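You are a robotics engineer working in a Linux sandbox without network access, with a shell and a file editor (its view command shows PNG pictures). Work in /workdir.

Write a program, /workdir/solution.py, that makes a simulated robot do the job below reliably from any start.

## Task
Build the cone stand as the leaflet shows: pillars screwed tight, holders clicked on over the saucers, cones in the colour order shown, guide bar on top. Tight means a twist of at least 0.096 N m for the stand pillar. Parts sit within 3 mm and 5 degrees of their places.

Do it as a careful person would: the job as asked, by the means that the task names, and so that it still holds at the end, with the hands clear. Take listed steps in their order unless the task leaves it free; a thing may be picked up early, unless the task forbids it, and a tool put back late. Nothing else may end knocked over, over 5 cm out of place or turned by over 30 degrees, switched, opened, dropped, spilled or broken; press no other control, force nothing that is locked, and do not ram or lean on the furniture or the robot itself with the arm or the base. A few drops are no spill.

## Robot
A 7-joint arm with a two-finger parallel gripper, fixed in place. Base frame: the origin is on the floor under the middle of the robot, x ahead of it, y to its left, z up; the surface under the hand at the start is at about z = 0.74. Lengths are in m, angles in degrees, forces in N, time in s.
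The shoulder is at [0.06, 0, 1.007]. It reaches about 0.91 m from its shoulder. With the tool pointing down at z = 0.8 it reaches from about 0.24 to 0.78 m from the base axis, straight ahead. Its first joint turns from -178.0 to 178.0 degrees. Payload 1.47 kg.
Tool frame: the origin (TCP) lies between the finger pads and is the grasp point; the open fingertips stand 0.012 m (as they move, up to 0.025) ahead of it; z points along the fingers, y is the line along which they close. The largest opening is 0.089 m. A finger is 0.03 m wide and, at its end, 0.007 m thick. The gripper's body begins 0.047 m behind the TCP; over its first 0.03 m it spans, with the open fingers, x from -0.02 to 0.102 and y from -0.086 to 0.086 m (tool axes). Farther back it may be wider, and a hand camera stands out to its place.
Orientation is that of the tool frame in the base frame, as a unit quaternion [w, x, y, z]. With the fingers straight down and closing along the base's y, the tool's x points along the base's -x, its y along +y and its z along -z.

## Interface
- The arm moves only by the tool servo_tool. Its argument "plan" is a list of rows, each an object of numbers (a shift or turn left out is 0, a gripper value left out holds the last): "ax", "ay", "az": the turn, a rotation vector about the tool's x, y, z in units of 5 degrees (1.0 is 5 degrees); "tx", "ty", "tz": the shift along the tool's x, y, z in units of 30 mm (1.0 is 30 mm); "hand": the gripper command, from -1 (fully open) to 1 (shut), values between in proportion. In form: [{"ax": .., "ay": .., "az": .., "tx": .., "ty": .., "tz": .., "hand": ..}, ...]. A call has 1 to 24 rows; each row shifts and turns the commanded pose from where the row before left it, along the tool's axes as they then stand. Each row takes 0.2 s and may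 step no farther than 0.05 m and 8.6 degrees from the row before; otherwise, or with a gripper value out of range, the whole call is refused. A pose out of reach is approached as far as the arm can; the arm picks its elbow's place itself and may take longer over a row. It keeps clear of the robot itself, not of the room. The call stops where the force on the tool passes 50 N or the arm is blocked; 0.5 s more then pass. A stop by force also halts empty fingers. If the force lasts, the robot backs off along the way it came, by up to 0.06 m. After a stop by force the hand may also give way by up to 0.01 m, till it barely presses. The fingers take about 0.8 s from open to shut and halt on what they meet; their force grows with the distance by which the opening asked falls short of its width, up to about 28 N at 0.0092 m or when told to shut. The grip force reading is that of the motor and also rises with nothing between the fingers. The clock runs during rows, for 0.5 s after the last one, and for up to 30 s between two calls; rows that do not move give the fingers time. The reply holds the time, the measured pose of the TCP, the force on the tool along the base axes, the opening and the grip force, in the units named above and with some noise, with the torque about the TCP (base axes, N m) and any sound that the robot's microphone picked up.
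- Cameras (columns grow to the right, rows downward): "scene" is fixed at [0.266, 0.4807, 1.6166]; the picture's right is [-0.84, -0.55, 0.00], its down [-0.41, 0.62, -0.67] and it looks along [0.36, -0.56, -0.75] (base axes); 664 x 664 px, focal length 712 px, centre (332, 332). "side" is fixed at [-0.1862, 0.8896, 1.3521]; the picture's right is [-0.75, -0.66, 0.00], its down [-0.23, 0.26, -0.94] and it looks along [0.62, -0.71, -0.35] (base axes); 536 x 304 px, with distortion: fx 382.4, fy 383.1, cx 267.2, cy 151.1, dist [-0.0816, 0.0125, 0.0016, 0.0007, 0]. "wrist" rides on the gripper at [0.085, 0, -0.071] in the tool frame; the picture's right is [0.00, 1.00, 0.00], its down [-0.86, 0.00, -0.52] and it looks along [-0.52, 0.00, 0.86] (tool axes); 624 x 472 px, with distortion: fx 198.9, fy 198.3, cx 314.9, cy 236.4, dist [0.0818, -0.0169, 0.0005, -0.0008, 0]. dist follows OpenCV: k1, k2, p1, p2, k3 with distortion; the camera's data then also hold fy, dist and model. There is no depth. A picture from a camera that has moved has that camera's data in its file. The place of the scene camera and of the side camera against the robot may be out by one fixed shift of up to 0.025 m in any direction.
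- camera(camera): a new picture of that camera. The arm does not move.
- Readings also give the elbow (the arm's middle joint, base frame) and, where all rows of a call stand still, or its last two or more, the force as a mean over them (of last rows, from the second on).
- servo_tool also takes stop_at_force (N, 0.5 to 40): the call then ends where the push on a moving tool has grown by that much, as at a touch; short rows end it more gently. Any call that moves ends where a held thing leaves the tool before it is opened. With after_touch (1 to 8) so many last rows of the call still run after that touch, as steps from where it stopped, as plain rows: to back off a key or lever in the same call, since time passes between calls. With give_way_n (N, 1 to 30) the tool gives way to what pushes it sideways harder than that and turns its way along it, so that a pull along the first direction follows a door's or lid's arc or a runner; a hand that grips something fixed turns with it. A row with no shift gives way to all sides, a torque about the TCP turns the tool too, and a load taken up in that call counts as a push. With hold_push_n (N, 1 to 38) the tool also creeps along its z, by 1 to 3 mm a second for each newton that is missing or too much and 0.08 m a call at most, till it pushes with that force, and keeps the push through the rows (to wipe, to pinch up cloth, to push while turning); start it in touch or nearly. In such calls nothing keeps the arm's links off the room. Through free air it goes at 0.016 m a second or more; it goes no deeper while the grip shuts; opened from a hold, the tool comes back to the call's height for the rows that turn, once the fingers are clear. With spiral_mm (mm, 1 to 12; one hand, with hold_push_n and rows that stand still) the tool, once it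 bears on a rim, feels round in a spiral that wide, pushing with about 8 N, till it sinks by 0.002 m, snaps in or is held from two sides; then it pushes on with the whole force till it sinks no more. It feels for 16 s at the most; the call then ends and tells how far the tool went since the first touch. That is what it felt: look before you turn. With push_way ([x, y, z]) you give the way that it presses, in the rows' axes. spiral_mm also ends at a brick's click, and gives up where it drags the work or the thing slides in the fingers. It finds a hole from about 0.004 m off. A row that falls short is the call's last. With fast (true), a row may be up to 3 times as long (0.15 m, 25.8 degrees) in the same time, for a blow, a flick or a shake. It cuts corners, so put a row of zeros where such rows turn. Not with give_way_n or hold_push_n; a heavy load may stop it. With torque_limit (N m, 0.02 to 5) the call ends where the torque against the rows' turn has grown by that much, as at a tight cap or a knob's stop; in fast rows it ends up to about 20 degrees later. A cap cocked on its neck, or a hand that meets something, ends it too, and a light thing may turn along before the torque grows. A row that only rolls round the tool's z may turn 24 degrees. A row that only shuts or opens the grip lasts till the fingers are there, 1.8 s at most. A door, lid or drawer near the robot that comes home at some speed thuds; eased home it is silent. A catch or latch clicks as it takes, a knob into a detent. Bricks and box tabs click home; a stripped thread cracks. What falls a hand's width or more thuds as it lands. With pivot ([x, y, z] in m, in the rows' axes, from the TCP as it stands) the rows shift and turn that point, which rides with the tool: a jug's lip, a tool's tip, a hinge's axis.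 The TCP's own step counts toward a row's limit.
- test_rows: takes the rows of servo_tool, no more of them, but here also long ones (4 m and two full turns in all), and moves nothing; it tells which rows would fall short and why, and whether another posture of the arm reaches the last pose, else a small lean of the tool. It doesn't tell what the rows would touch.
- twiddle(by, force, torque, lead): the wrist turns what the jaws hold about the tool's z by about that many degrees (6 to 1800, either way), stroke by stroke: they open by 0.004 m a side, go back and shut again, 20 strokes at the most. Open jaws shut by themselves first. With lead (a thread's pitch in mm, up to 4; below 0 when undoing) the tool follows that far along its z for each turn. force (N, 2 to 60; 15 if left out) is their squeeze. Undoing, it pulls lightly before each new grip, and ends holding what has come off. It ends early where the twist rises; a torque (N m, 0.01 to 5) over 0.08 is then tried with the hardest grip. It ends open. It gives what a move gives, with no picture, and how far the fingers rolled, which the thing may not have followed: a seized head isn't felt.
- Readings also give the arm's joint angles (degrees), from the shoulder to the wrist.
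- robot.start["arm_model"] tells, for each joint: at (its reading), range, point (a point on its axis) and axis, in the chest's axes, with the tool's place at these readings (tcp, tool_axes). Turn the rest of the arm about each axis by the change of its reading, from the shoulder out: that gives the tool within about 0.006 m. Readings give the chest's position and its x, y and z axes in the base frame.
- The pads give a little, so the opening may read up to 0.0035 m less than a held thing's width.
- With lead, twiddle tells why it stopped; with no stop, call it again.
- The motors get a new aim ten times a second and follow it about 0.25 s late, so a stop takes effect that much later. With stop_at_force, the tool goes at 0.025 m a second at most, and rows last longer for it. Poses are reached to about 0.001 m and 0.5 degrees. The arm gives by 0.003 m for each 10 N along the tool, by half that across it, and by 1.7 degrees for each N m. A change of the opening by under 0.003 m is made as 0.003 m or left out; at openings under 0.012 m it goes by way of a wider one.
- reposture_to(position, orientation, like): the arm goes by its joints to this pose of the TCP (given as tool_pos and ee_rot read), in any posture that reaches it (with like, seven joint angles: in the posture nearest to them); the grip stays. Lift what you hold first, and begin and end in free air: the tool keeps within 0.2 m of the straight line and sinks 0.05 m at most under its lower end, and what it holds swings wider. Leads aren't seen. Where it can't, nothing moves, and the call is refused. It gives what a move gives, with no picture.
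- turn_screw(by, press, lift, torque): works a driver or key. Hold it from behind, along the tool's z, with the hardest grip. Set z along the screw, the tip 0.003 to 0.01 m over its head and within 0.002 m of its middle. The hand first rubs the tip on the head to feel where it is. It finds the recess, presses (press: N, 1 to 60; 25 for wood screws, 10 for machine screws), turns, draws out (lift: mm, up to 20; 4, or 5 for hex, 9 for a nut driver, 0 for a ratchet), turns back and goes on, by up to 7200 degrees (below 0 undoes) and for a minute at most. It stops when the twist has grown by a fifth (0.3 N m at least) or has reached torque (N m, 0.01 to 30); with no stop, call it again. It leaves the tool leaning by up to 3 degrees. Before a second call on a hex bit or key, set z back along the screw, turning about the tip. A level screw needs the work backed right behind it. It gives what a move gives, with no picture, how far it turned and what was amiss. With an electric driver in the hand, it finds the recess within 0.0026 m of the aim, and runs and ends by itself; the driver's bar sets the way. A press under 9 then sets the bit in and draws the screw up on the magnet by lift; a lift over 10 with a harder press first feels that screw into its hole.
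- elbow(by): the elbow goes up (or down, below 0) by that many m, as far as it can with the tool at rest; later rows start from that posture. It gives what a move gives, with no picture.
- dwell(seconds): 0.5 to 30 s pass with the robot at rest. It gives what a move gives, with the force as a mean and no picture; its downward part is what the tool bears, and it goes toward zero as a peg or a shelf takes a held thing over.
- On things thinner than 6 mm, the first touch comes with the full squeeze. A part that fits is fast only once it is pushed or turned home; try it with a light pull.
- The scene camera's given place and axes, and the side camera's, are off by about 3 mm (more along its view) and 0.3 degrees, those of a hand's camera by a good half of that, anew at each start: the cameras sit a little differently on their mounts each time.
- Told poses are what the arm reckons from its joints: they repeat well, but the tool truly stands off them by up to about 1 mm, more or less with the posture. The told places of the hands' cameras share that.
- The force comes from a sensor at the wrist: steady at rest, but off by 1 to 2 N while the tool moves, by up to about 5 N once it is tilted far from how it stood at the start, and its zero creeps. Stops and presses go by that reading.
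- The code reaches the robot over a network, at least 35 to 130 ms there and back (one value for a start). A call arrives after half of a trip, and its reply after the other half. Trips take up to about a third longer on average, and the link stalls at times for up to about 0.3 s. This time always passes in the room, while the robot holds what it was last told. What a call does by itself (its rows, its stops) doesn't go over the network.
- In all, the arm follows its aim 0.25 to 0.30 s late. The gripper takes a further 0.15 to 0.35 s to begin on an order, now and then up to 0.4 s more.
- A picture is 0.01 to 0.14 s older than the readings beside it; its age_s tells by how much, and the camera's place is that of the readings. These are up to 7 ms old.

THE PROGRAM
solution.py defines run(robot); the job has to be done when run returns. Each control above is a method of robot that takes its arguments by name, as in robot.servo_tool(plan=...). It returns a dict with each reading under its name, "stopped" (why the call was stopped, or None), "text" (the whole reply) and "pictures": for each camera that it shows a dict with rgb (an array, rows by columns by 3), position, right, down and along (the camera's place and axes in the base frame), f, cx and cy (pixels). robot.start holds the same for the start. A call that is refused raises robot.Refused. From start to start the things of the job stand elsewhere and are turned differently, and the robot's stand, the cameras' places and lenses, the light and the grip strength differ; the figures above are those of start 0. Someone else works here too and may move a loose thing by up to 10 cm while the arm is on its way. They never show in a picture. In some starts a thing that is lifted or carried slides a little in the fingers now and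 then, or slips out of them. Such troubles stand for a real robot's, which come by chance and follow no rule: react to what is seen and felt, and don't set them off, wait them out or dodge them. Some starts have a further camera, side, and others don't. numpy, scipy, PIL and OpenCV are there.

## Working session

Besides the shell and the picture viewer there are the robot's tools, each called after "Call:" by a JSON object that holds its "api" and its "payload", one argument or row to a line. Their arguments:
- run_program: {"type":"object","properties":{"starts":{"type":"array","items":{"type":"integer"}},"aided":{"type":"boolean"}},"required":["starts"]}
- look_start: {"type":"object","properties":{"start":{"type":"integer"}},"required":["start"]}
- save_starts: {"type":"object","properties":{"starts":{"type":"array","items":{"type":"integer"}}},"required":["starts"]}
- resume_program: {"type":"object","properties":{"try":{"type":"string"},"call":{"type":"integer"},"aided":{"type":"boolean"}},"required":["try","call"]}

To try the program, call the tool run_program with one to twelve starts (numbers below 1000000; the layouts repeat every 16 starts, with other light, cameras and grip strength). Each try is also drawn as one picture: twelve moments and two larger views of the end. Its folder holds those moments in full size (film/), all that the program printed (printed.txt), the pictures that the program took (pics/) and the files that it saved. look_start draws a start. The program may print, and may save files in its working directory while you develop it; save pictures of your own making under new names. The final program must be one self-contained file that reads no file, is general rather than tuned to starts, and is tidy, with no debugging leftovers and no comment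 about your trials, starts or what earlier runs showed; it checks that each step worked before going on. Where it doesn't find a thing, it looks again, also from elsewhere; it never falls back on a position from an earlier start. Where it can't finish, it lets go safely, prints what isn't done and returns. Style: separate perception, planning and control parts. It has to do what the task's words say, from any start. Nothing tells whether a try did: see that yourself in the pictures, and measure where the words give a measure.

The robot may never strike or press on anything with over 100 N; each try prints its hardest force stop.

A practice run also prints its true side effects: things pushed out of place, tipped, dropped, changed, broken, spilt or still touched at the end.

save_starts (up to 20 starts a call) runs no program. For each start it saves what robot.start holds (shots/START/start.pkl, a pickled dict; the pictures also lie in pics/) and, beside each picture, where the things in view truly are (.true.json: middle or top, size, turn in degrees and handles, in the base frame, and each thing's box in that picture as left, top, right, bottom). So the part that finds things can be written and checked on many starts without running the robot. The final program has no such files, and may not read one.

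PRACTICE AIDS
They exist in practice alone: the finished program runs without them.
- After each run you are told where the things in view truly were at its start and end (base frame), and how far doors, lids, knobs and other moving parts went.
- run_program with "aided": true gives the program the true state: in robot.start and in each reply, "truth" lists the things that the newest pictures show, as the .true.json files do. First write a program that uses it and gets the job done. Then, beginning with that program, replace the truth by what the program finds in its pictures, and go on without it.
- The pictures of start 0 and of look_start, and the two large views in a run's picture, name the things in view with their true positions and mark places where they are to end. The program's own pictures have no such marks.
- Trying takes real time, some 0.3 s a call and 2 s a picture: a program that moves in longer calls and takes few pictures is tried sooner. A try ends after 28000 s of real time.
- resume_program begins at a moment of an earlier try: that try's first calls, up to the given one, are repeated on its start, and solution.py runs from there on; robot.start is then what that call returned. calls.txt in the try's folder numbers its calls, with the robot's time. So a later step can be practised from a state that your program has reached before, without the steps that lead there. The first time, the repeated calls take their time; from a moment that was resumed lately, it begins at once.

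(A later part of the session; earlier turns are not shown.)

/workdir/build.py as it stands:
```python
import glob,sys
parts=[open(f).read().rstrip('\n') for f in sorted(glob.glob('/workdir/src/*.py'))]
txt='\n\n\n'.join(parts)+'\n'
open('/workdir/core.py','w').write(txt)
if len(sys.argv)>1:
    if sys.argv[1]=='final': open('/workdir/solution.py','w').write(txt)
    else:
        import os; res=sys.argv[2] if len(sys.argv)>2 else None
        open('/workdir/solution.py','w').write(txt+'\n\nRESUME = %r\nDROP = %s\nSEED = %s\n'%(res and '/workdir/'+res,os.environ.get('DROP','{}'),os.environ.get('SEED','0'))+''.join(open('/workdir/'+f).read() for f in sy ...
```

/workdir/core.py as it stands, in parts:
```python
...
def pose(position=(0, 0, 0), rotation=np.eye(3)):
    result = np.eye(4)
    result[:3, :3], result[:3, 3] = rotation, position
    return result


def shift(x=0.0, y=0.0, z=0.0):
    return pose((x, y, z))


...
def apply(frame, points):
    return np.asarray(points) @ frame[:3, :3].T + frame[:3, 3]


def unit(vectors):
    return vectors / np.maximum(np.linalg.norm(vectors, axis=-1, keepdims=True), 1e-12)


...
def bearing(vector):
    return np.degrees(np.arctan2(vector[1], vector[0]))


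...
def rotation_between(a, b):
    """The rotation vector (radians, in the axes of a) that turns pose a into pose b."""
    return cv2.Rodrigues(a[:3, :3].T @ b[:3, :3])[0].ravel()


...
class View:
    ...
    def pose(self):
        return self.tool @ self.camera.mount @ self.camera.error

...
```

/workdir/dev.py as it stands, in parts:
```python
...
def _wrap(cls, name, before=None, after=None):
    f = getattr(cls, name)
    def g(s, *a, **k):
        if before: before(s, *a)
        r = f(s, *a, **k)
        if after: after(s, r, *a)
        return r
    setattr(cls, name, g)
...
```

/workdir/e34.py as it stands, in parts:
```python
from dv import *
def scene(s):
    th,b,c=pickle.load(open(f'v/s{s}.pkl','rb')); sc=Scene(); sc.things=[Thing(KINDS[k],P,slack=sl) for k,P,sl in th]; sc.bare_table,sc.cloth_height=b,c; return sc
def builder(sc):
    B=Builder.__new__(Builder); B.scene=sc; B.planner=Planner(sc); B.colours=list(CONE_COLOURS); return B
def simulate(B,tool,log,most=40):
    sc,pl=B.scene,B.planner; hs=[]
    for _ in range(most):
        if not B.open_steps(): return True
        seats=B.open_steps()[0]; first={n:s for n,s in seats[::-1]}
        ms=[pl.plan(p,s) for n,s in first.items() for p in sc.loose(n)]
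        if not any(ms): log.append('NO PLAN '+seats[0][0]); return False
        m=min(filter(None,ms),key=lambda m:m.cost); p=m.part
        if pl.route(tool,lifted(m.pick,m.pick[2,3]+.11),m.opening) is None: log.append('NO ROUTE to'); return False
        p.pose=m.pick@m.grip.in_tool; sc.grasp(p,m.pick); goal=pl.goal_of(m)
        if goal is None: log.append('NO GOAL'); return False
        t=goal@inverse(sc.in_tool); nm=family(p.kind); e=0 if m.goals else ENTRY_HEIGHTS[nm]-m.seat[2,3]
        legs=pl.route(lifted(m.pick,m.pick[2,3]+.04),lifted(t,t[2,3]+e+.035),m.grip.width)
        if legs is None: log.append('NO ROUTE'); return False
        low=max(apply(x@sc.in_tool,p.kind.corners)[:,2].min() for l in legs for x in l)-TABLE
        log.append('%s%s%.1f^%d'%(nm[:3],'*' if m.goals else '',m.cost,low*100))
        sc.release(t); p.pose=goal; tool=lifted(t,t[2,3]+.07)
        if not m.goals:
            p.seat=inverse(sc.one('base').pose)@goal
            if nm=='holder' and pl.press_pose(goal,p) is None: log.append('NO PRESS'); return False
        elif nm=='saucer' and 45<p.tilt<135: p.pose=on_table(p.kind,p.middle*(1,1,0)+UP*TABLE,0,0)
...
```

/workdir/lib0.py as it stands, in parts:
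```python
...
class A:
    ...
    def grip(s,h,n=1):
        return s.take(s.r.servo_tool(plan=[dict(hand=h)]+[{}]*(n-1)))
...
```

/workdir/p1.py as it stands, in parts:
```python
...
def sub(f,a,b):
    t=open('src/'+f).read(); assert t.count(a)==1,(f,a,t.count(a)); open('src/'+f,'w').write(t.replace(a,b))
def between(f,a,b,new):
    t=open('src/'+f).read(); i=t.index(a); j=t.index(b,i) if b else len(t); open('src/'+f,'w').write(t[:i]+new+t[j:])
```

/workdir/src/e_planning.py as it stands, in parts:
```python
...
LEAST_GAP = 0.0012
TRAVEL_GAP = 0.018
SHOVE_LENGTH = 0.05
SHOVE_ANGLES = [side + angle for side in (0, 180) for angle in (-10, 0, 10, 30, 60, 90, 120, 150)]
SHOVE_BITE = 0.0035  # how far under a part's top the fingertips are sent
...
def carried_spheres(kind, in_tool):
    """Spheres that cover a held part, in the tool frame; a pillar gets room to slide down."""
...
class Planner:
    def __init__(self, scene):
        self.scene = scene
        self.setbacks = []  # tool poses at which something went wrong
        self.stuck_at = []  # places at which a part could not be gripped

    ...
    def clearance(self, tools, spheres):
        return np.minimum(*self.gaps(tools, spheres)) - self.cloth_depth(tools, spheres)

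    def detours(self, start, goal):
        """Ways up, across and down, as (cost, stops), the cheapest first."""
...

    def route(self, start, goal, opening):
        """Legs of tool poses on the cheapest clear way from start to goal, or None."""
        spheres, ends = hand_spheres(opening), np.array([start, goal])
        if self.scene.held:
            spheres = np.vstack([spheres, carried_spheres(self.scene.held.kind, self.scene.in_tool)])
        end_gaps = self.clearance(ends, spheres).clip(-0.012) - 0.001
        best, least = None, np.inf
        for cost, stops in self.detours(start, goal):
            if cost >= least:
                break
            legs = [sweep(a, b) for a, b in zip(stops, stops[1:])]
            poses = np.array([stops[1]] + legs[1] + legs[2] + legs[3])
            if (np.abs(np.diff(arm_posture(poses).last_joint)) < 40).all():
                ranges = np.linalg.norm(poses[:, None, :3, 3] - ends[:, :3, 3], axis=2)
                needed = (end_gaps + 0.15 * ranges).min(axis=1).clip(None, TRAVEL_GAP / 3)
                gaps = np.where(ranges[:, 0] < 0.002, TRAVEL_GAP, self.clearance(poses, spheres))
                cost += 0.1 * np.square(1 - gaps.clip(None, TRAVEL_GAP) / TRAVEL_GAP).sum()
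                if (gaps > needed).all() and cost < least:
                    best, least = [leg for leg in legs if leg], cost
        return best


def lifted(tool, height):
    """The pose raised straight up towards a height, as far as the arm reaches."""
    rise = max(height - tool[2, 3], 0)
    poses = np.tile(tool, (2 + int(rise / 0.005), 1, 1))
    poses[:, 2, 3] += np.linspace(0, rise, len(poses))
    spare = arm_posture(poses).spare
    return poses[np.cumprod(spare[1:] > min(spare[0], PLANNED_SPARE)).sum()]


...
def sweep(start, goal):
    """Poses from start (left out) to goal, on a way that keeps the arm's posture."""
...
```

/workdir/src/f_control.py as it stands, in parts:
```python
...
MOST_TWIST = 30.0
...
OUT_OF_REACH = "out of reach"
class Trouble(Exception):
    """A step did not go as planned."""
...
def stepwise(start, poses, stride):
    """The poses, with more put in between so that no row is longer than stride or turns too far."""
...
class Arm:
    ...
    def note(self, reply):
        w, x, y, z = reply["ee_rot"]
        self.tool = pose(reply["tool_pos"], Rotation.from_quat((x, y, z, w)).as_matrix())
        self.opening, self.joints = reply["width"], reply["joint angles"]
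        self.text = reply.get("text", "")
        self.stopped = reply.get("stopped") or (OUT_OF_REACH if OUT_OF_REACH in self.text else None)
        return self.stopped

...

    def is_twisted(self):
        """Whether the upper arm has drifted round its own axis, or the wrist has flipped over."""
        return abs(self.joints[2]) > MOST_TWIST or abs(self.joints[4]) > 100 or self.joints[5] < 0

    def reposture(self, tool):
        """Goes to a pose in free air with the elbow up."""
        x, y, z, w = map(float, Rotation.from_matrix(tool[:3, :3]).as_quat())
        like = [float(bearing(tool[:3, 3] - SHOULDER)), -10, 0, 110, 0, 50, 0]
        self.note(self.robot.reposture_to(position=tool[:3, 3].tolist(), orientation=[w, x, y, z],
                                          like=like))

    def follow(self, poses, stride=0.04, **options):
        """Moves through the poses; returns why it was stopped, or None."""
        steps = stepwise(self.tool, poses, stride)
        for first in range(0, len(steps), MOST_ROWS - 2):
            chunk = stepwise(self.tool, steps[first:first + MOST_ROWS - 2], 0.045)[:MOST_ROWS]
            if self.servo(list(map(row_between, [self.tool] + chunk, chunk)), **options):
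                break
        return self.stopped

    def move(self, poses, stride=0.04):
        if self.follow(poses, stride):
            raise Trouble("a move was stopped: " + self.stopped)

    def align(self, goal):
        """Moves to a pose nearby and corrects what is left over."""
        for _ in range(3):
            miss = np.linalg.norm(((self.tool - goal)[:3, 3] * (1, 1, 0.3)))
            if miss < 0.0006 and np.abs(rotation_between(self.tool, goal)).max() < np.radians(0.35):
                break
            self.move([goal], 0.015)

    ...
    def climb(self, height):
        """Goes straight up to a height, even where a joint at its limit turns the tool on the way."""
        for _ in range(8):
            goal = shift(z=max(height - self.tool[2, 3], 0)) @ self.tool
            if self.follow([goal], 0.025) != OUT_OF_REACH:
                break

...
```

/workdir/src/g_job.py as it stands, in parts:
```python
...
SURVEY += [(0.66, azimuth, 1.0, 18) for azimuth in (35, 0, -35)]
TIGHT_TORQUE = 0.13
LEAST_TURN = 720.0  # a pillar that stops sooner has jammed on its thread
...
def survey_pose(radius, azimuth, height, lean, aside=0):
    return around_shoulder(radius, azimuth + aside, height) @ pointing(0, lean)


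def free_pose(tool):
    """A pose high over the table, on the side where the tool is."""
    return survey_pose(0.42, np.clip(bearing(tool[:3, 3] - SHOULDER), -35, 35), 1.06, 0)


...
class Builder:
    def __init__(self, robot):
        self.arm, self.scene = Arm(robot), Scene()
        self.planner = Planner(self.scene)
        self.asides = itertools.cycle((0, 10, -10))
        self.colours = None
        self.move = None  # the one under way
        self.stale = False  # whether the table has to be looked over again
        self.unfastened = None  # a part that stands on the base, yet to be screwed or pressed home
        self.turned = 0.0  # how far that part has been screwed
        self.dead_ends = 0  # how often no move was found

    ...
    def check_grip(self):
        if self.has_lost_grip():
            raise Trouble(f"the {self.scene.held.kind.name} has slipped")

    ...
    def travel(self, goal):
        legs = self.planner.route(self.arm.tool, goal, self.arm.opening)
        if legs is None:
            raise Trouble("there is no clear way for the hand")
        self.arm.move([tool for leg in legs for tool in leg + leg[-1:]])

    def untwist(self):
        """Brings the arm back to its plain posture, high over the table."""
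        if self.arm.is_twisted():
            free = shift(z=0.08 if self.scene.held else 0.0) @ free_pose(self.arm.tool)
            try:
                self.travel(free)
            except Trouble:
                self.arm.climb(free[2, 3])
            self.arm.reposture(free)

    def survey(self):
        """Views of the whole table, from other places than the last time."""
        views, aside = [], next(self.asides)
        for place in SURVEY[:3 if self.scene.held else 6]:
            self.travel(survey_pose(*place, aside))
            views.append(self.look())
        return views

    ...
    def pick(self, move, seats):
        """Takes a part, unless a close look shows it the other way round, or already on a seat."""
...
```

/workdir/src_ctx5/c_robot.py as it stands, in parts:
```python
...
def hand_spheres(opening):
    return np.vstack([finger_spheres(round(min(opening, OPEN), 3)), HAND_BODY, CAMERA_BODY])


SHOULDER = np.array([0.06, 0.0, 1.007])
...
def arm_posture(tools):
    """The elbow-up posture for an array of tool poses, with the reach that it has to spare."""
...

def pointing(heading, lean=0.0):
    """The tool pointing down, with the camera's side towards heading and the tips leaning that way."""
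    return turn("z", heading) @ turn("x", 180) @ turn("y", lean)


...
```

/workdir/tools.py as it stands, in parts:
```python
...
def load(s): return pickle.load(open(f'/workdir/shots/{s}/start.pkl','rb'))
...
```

```bash
cd /workdir && python - <<'E'
import pickle
d=pickle.load(open('/workdir/shots/3/start.pkl','rb')); print([k for k in d], d['chest position'], d['chest axes'])
E
cat > p2.py <<'E'
from p1 import *
sub('c_robot.py','''def pointing(heading''','''class Chain:
    """The arm's joints. It follows a way with their least motion, so its posture can drift."""

    def __init__(self, start, tool):
        model, chest = start["arm_model"], pose(start["chest position"], np.transpose(start["chest axes"]))
        self.axes, self.points = unit(model["axis"] @ chest[:3, :3].T), apply(chest, model["point"])
        self.zero, self.tool, self.limits = np.array(model["at"]), tool, np.transpose(model["range"])

    def kinematics(self, angles):
        """The tool's pose, and its motion for each joint's."""
        frame, joints = np.eye(4), []
        for axis, point, angle in zip(self.axes, self.points, np.radians(angles - self.zero)):
            joints.append((frame[:3, :3] @ axis, apply(frame, point)))
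            rotation = cv2.Rodrigues(axis * angle)[0]
            frame = frame @ pose(point - rotation @ point, rotation)
        tool, (axes, points) = frame @ self.tool, np.transpose(joints, (1, 0, 2))
        return tool, np.c_[np.cross(axes, tool[:3, 3] - points), axes].T

    def track(self, angles, poses):
        """The joint angles that the arm will pass through along the poses."""
        track = [np.array(angles, float)]
        for goal, share in itertools.product(poses, (0.5, 1.0)):
            tool, motions = self.kinematics(track[-1])
            miss = np.r_[goal[:3, 3] - tool[:3, 3], tool[:3, :3] @ rotation_between(tool, goal)]
            step = motions.T @ np.linalg.solve(motions @ motions.T + 1e-4 * np.eye(6), share * miss)
            track.append(np.clip(track[-1] + np.degrees(step).clip(-25, 25), *self.limits))
        return np.array(track)

    def risk(self, angles, poses):
        """How near the wrist comes to flipping over or to a joint's limit along the poses."""
        track = self.track(angles, poses)
        return (0.1 * max(min(angles[5], 12) - track[:, 5].min(), 0)
                + 0.1 * max(np.abs(track[:, 6]).max() - max(abs(angles[6]), 166), 0)
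                + 0.003 * max(abs(track[-1, 2]) - 20, 0))


def pointing(heading''')
sub('e_planning.py','''    def __init__(self, scene):
        self.scene = scene
''','''    def __init__(self, scene, chain):
        self.scene, self.chain = scene, chain
''')
between('e_planning.py','    def route(self','def lifted(','''    def route(self, start, goal, opening, angles):
        """Legs of tool poses on the cheapest clear way from start to goal, or None."""
        spheres, ends = hand_spheres(opening), np.array([start, goal])
        if self.scene.held:
            spheres = np.vstack([spheres, carried_spheres(self.scene.held.kind, self.scene.in_tool)])
        end_gaps = self.clearance(ends, spheres).clip(-0.012) - 0.001
        onward = [shift(z=-depth) @ goal for depth in (0.035, 0.07, 0.11) if goal[2, 3] - depth > 0.77]
        best, least, weighed = None, np.inf, 0
        for cost, stops in self.detours(start, goal):
            if cost >= least or weighed == MOST_ROUTES:
                break
            legs = [sweep(a, b) for a, b in zip(stops, stops[1:])]
            poses = np.array([stops[1]] + legs[1] + legs[2] + legs[3])
            if (np.abs(np.diff(arm_posture(poses).last_joint)) < 40).all():
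                ranges = np.linalg.norm(poses[:, None, :3, 3] - ends[:, :3, 3], axis=2)
                needed = (end_gaps + 0.15 * ranges).min(axis=1).clip(None, TRAVEL_GAP / 3)
                gaps = np.where(ranges[:, 0] < 0.002, TRAVEL_GAP, self.clearance(poses, spheres))
                cost += 0.1 * np.square(1 - gaps.clip(None, TRAVEL_GAP) / TRAVEL_GAP).sum()
                if (gaps > needed).all() and cost < least:
                    cost, weighed = cost + self.chain.risk(angles, sum(legs, []) + onward), weighed + 1
                    if cost < least:
                        best, least = [leg for leg in legs if leg], cost
        return best


''')
sub('e_planning.py','''TRAVEL_GAP = 0.018
''','''TRAVEL_GAP = 0.018
MOST_ROUTES = 40
''')
sub('g_job.py','Planner(self.scene)','Planner(self.scene, Chain(robot.start, self.arm.tool))')
sub('g_job.py','goal, self.arm.opening)','goal, self.arm.opening, self.arm.joints)')
between('f_control.py','    def reposture(self, tool):','    def follow(','''    def reposture(self, tool):
        """Goes to a pose in free air with the elbow up; False if the arm finds no way there."""
        x, y, z, w = map(float, Rotation.from_matrix(tool[:3, :3]).as_quat())
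        like = [float(bearing(tool[:3, 3] - SHOULDER)), -10, 0, 110, 0, 50, 0]
        try:
            self.note(self.robot.reposture_to(position=tool[:3, 3].tolist(), orientation=[w, x, y, z],
                                              like=like))
        except self.robot.Refused:
            return False
        return True

''')
between('g_job.py','    def untwist(self):','    def survey(self):','''    def untwist(self):
        """Brings the arm back to its plain posture, high over the table."""
        arm = self.arm
        if not arm.is_twisted():
            return
        free = shift(z=0.08 if self.scene.held else 0.0) @ free_pose(arm.tool)
        try:
            self.travel(lifted(arm.tool, free[2, 3]) if arm.is_flipped() else free)
        except Trouble:
            self.check_grip()
        arm.climb(free[2, 3] - 0.02)
        if not arm.reposture(free):
            azimuth = bearing(free[:3, 3] - SHOULDER)
            if any(arm.reposture(survey_pose(radius, azimuth, *rest)) for radius, *rest in UNFLIPPING):
                arm.reposture(free)

''')
sub('g_job.py','''TIGHT_TORQUE =''','''UNFLIPPING = [(0.55, 1.15, 40), (0.6, 1.15, 55), (0.62, 1.3, 70)]  # radius, height, lean: a straight wrist
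TIGHT_TORQUE =''')
between('f_control.py','    def is_twisted(self):','    def reposture(','''    def is_flipped(self):
        """Whether the wrist is bent the other way round than usual."""
        return abs(self.joints[4]) > 100 or self.joints[5] < 0

    def is_twisted(self):
        """Also, whether the upper arm has drifted round its own axis, as it does when upright."""
        return self.is_flipped() or abs(self.joints[2]) > MOST_TWIST

''')
sub('f_control.py','''            goal = shift(z=max(height - self.tool[2, 3], 0)) @ self.tool
            if self.follow([goal], 0.025) != OUT_OF_REACH:
''','''            rise = height - self.tool[2, 3]
            if rise < 0.005 or self.follow([shift(z=rise) @ self.tool], 0.025) != OUT_OF_REACH:
''')
E
python p2.py; sed -i 's/B.planner=Planner(sc)/B.planner=Planner(sc,CH)/; s/^def scene(s):/CH=Chain(load(0),toolpose(load(0)))\ndef scene(s):/' e34.py
python - <<'E'
t=open('/workdir/e34.py').read()
t=t.replace("def simulate(B,tool,log,most=40):\n","def go(pl,st,tool,goal,op,down,log):\n    if abs(st[0][2])>30 and not pl.scene.held:\n        f=free_pose(tool); st[0]=CH.track([bearing(f[:3,3]-SHOULDER),-10,0,110,0,50,0],[f]*8)[-1]; tool=f\n    legs=pl.route(tool,goal,op,st[0])\n    if legs is None: return None\n    tr=CH.track(st[0],sum(legs,[])+stepwise(goal,down,.02)); st[0]=tr[-1]\n    if tr[:,5].min()<8 or np.abs(tr[:,6]).max()>170: log.append('[J6 %.0f J7 %.0f]'%(tr[:,5].min(),np.abs(tr[:,6]).max()))\n    return legs\ndef simulate(B,tool,log,most=40):\n    st=[CH.track([-35,-10,0,110,0,50,0],[tool]*8)[-1]]\n")
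t=t.replace("pl.route(tool,lifted(m.pick,m.pick[2,3]+.11),m.opening)","go(pl,st,tool,lifted(m.pick,m.pick[2,3]+.11),m.opening,[m.pick,lifted(m.pick,m.pick[2,3]+.04)],log)")
t=t.replace("pl.route(lifted(m.pick,m.pick[2,3]+.04),lifted(t,t[2,3]+e+.035),m.grip.width)","go(pl,st,lifted(m.pick,m.pick[2,3]+.04),lifted(t,t[2,3]+e+.035),m.grip.width,[t,lifted(t,t[2,3]+.07)],log)")
open('/workdir/e34.py','w').write(t)
E
(python e34.py 0 1 2 3 4 5 6 7 > /tmp/a.txt 2>&1 & python e34.py 8 9 10 11 12 13 14 15 > /tmp/b.txt 2>&1; wait); cat /tmp/a.txt /tmp/b.txt | sed -E 's/ (pil|sau|con|bar|hol)[0-9.]+\^[0-9]+//g'
```

```text
['stopped', 'text', 'clock', 'tool_pos', 'ee_rot', 'force', 'wrist_torque', 'width', 'grasp_force', 'joint angles', 'elbow', 'chest position', 'chest axes', 'pictures', 'arm_model'] [-0.0002, 0.0001, 1.0069] [[1.0, 0.0004, 0.0], [-0.0004, 1.0, 0.0], [0.0, 0.0, 1.0]]
0 True 38s hol*4.2^4 hol*3.6^4 [J6 5 J7 117] [J6 4 J7 154] hol*5.0^3
1 True 46s hol*3.6^4 hol*4.4^4 hol*4.4^3 con*3.4^7
2 True 61s hol*5.0^4 hol*3.4^3 hol*5.1^4 hol*3.4^3 hol*5.1^4 hol*3.4^3 con*5.8^5 con*3.3^4
3 True 57s hol*3.6^3 hol*5.0^13 hol*3.4^3 hol*5.3^4 hol*3.5^3 con*6.5^5 con*3.1^4
4 True 48s hol*3.9^3 hol*5.1^5 hol*3.4^3 hol*5.3^4 hol*3.4^3 con*3.4^9
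5 True 46s hol*3.6^4 hol*5.0^3 hol*3.5^3 hol*5.0^4 hol*3.4^3
6 True 41s hol*3.9^4 hol*4.0^4 hol*5.2^4 hol*3.6^3 con*3.3^4
7 True 39s hol*3.6^4 hol*3.6^5 hol*5.5^4 hol*3.4^3 con*4.6^6
8 True 50s hol*5.0^4 hol*3.6^3 hol*6.3^4 hol*3.6^3 hol*6.7^3 hol*3.6^3 con*3.3^5
9 True 48s hol*3.6^3 hol*5.0^4 hol*3.4^3 hol*5.9^5 hol*3.4^3 [J6 -15 J7 105] [J6 -7 J7 101] con*3.5^7
10 True 32s hol*3.8^3 hol*4.0^4 hol*5.1^4 hol*3.4^3
11 True 40s hol*3.7^4 hol*3.6^4 hol*5.1^4 hol*3.4^3
12 True 37s hol*3.8^4 hol*4.0^4 [J6 5 J7 127] hol*4.2^6
13 True 53s hol*3.6^3 hol*5.0^4 hol*3.5^3 hol*5.1^3 hol*3.5^3 con*5.8^5 con*3.1^4
14 True 44s hol*4.2^4 hol*3.8^4 hol*5.3^11 con*6.6^7 con*3.4^4
15 True 53s hol*4.0^4 hol*4.9^4 hol*4.1^3 con*5.7^5 con*3.3^6
```

```bash
cd /workdir && cat > dev_probe.py <<'E'
Chain.risk = lambda *a: 0.0
def _stop(s, *a):
    _ST['k'] = _ST.get('k', 0) + 1
    if _ST['k'] > 2: raise RuntimeError('probe')
_wrap(Builder, 'pick', before=_stop)
E
python build.py dev.py,dev_probe.py runs/028_start1/c0280.pkl
```

```text
(no output)
```

Call:
{"api": "resume_program", "payload": {
  "try": "028_start1",
  "call": 280,
  "aided": true
}}

```text
start 1: the program ran to its end; ended at 899 s after 99 calls; force stops 0; side effects: none; picture: runs/036_start1/film.png
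truly, at the start (base frame, m): cone stand base middle [0.625, -0.085, 0.774], turned 91.0 degrees; cone saucer middle [0.469, 0.21, 0.755], turned -62.0 degrees; overlocker cone middle [0.704, 0.279, 0.799], turned 50.0 degrees; cone saucer middle [0.575, 0.147, 0.755], turned 91.0 degrees; overlocker cone middle [0.413, 0.362, 0.763], turned 43.0 degrees; cone saucer middle [0.69, 0.146, 0.755], turned -60.0 degrees; overlocker cone middle [0.555, 0.254, 0.799], turned 173.0 degrees; thread guide bar middle [0.617, -0.455, 0.761], turned 0.0 degrees; stand pillar middle [0.637, -0.385, 0.839], turned 90.0 degrees; stand pillar middle [0.717, -0.385, 0.839], turned 90.0 degrees; cone holder middle [0.67, -0.328, 0.764], turned -124.0 degrees; cone holder middle [0.517, -0.242, 0.755], turned 60.0 degrees; cone holder middle [0.564, -0.367, 0.764], turned 120.0 degrees; pillar parts board middle [0.617, -0.38, 0.749], turned -90.0 degrees
truly, at the end (base frame, m): cone stand base middle [0.625, -0.084, 0.774], turned 91.0 degrees; cone saucer middle [0.619, -0.009, 0.762], turned 17.0 degrees; overlocker cone middle [0.704, 0.279, 0.799], turned 50.0 degrees; cone saucer middle [0.62, -0.159, 0.762], turned -16.0 degrees; overlocker cone middle [0.413, 0.362, 0.763], turned 43.0 degrees; cone saucer middle [0.62, -0.084, 0.762], turned -114.0 degrees; overlocker cone middle [0.555, 0.254, 0.799], turned 173.0 degrees; thread guide bar middle [0.617, -0.455, 0.761], turned 0.0 degrees; stand pillar middle [0.622, -0.212, 0.846], turned 141.0 degrees; stand pillar middle [0.618, 0.044, 0.846], turned 96.0 degrees; cone holder middle [0.621, -0.159, 0.785], turned 148.0 degrees; cone holder middle [0.468, -0.101, 0.765], turned -177.0 degrees; cone holder middle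 [0.565, -0.367, 0.764], turned 103.0 degrees; pillar parts board middle [0.617, -0.38, 0.749], turned -90.0 degrees; cone parts board middle [0.608, 0.213, 0.744], turned -90.0 degrees; cone stand leaflet middle [0.862, -0.089, 0.873], turned -90.0 degrees
292 T out of reach
294 T out of reach
303 T out of reach
305 T out of reach
328 T out of reach
330 T out of reach
RuntimeError: probe
end 371 {}
```

```bash
cd /workdir; awk '$1>=290' runs/036_start1/joints.txt | grep -v camera | head -24 | cut -c1-110
```

```text
291 servo_tool [0.3712, -0.3297, 0.8134] [-19.9, 53.0, -59.8, 102.4, -110.9, -74.6, 175.6]
292 servo_tool [0.3555, -0.3307, 0.8124] [-20.3, 69.0, -70.9, 98.0, -99.5, -94.8, 175.3]
293 servo_tool [0.3538, -0.3294, 0.8267] [-19.6, 67.5, -72.1, 98.9, -100.6, -95.4, 175.2]
294 servo_tool [0.3531, -0.3288, 0.8354] [-19.4, 65.5, -71.9, 99.5, -102.0, -94.7, 175.3]
295 servo_tool [0.3508, -0.3282, 0.8466] [-19.0, 64.3, -72.8, 99.9, -103.0, -95.2, 174.9]
296 servo_tool [0.3496, -0.327, 0.8586] [-18.9, 61.8, -72.7, 100.3, -104.8, -94.6, 175.2]
297 servo_tool [0.3477, -0.3263, 0.8697] [-18.3, 60.6, -73.7, 100.8, -105.6, -95.0, 175.2]
298 servo_tool [0.3463, -0.3253, 0.8794] [-18.3, 58.6, -73.6, 101.0, -107.1, -94.7, 175.1]
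299 servo_tool [0.3455, -0.3245, 0.8845] [-18.0, 58.1, -74.0, 101.1, -107.6, -95.0, 175.4]
300 servo_tool [0.3439, -0.3241, 0.8901] [-17.7, 57.3, -74.6, 101.6, -107.9, -95.0, 175.1]
301 servo_tool [0.3431, -0.3237, 0.8952] [-17.5, 56.9, -75.0, 101.5, -108.3, -95.3, 175.3]
302 servo_tool [0.3419, -0.3234, 0.9009] [-17.8, 55.4, -74.5, 101.4, -109.4, -94.9, 175.3]
303 servo_tool [0.3404, -0.3232, 0.8962] [-18.5, 55.8, -73.8, 101.7, -109.1, -95.1, 175.2]
304 servo_tool [0.3395, -0.3224, 0.9039] [-18.0, 55.0, -74.5, 101.7, -109.7, -95.4, 175.2]
305 servo_tool [0.338, -0.3211, 0.9104] [-17.8, 53.2, -74.4, 102.2, -111.0, -94.6, 175.3]
306 servo_tool [0.3363, -0.321, 0.9159] [-17.7, 52.8, -74.8, 102.1, -111.4, -95.0, 175.6]
307 servo_tool [0.3351, -0.3205, 0.9209] [-17.2, 52.0, -75.4, 102.5, -111.8, -95.0, 175.4]
308 servo_tool [0.3347, -0.3192, 0.9248] [-17.1, 51.7, -75.7, 102.2, -112.2, -95.4, 175.3]
309 servo_tool [0.3333, -0.3191, 0.9287] [-16.7, 51.1, -76.2, 102.7, -112.5, -95.2, 175.0]
310 servo_tool [0.3327, -0.3183, 0.9322] [-16.6, 50.8, -76.5, 102.6, -112.8, -95.5, 175.2]
311 servo_tool [0.3323, -0.3186, 0.936] [-16.9, 49.4, -75.8, 102.7, -113.4, -94.9, 175.3]
312 servo_tool [0.3315, -0.3178, 0.9398] [-16.7, 49.0, -76.2, 102.7, -113.7, -95.1, 175.5]
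313 servo_tool [0.3303, -0.3174, 0.943] [-16.5, 48.5, -76.5, 102.9, -114.0, -95.1, 174.8]
314 servo_tool [0.5568, -0.3577, 0.8139] [29.4, 73.4, -79.5, 121.3, -52.8, -30.9, 120.9]
```

```bash
cd /workdir && cat > p2.py <<'E'
from p1 import *
sub('g_job.py','''        self.arm.move([tool for leg in legs for tool in leg + leg[-1:]])
''','''        self.arm.traverse([tool for leg in legs for tool in leg + leg[-1:]])
''')
sub('f_control.py','''    def align(self, goal):''','''    def traverse(self, poses):
        """Like move; if a joint comes to its limit, the arm comes back the way it went."""
        start, stop = self.tool, self.follow(poses)
        if stop == OUT_OF_REACH:
            reached = np.argmin([np.abs(tool - self.tool).sum() for tool in poses])
            self.follow(poses[:reached][::-1] + [start])
        if stop:
            raise Trouble("a move was stopped: " + stop)

    def align(self, goal):''')
E
python p2.py; sed -i 's/> 2: raise/> 1: raise/' dev_probe.py; python build.py dev.py,dev_probe.py runs/028_start1/c0280.pkl
```

```text
(no output)
```

Call:
{"api": "resume_program", "payload": {
  "try": "028_start1",
  "call": 280,
  "aided": true
}}

```text
start 1: the program ran to its end; ended at 825 s after 38 calls; force stops 0; side effects: none; picture: runs/037_start1/film.png
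truly, at the start (base frame, m): cone stand base middle [0.625, -0.085, 0.774], turned 91.0 degrees; cone saucer middle [0.469, 0.21, 0.755], turned -62.0 degrees; overlocker cone middle [0.704, 0.279, 0.799], turned 50.0 degrees; cone saucer middle [0.575, 0.147, 0.755], turned 91.0 degrees; overlocker cone middle [0.413, 0.362, 0.763], turned 43.0 degrees; cone saucer middle [0.69, 0.146, 0.755], turned -60.0 degrees; overlocker cone middle [0.555, 0.254, 0.799], turned 173.0 degrees; thread guide bar middle [0.617, -0.455, 0.761], turned 0.0 degrees; stand pillar middle [0.637, -0.385, 0.839], turned 90.0 degrees; stand pillar middle [0.717, -0.385, 0.839], turned 90.0 degrees; cone holder middle [0.67, -0.328, 0.764], turned -124.0 degrees; cone holder middle [0.517, -0.242, 0.755], turned 60.0 degrees; cone holder middle [0.564, -0.367, 0.764], turned 120.0 degrees; pillar parts board middle [0.617, -0.38, 0.749], turned -90.0 degrees
truly, at the end (base frame, m): cone stand base middle [0.625, -0.084, 0.774], turned 91.0 degrees; cone saucer middle [0.619, -0.009, 0.762], turned 17.0 degrees; overlocker cone middle [0.704, 0.279, 0.799], turned 50.0 degrees; cone saucer middle [0.62, -0.159, 0.762], turned -16.0 degrees; overlocker cone middle [0.413, 0.362, 0.763], turned 43.0 degrees; cone saucer middle [0.62, -0.084, 0.762], turned -114.0 degrees; overlocker cone middle [0.555, 0.254, 0.799], turned 173.0 degrees; thread guide bar middle [0.617, -0.455, 0.761], turned 0.0 degrees; stand pillar middle [0.622, -0.212, 0.846], turned 141.0 degrees; stand pillar middle [0.618, 0.044, 0.846], turned 96.0 degrees; cone holder middle [0.621, -0.159, 0.785], turned 148.0 degrees; cone holder middle [0.517, -0.242, 0.755], turned 60.0 degrees; cone holder middle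 [0.336, -0.318, 0.765], turned -129.0 degrees; pillar parts board middle [0.617, -0.38, 0.749], turned -90.0 degrees; cone stand leaflet middle [0.862, -0.089, 0.873], turned -90.0 degrees
294 T out of reach
RuntimeError: probe
end 318 {}
```

```bash
cd /workdir; awk '$1>=290' runs/037_start1/joints.txt | grep -v camera | head -14 | cut -c1-110
```

```text
291 servo_tool [0.3713, -0.3308, 0.8147] [-20.0, 53.2, -60.0, 102.0, -110.8, -74.8, 175.5]
292 servo_tool [0.3553, -0.3311, 0.8118] [-20.0, 69.2, -71.3, 98.3, -99.2, -94.7, 175.4]
293 servo_tool [0.5196, -0.33, 0.82] [37.1, 75.2, -82.7, 132.7, -47.9, -36.0, 117.3]
294 servo_tool [0.5554, -0.357, 0.8195] [29.8, 72.6, -79.8, 122.2, -52.1, -31.2, 119.5]
295 servo_tool [0.5553, -0.3561, 0.8703] [31.1, 62.3, -82.6, 121.4, -63.9, -26.2, 121.5]
296 servo_tool [0.5553, -0.3558, 1.1391] [33.9, -6.7, -61.7, 112.0, -60.1, 35.7, 70.7]
297 reposture_to [0.404, -0.2403, 1.1403] [-33.2, -9.6, -1.5, 98.7, -0.4, 91.0, 0.3]
298 servo_tool [0.3277, -0.3339, 0.8107] [-51.1, 25.8, -17.9, 115.1, 40.8, 75.3, 27.7]
300 servo_tool [0.326, -0.3318, 0.7844] [-53.1, 28.9, -15.5, 115.2, 41.2, 72.8, 26.3]
301 servo_tool [0.3265, -0.3328, 0.7844] [-53.1, 29.0, -15.5, 114.9, 41.2, 72.9, 26.3]
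303 servo_tool [0.3269, -0.3326, 0.7763] [-53.1, 30.1, -15.3, 114.8, 41.7, 72.2, 25.7]
304 servo_tool [0.3269, -0.3326, 0.7763] [-53.1, 30.1, -15.3, 114.8, 41.7, 72.2, 25.7]
305 servo_tool [0.3268, -0.3315, 0.8358] [-52.3, 22.6, -16.8, 115.0, 38.6, 77.6, 30.5]
306 servo_tool [0.3866, -0.2297, 1.0205] [-36.9, -33.7, 1.6, 147.7, 1.8, 40.8, -2.0]
```

```bash
cd /workdir && ls && wc -l src/* && ls runs | tail -8
```

```text
__pycache__
a.log
b.log
build.py
c.log
core.py
dev.py
dev_pil.py
dev_probe.py
dl.sh
dv.py
e1.py
e10.py
e11.py
e12.py
e12b.py
e13.py
e14.py
e15.py
e16.py
e17.py
e18.py
e19.py
e2.py
e20.py
e21.py
e22.py
e23.py
e24.py
e25.py
e26.py
e27.py
e28.py
e29.py
e3.py
e30.py
e31.py
e32.py
e33.py
e34.py
e35.py
e36.py
e37.py
e38.py
e39.py
e4.py
e40.py
e41.py
e42.py
e43.py
e44.py
e45.py
e5.py
e6.py
e7.py
e8.py
e9.py
joints.txt
lg.sh
lib0.py
log.txt
p1.py
p2.py
p3.py
pics
runs
shots
solution.py
src
src_ctx3
src_ctx4
src_ctx5
start0
tools.py
v
   140 src/a_geometry.py
   136 src/b_kit.py
   127 src/c_robot.py
   788 src/d_perception.py
   558 src/e_planning.py
   184 src/f_control.py
   454 src/g_job.py
  2387 total
030_start14
031_start14
032_start4
033_start4
034_start1
035_start1
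036_start1
037_start1
```

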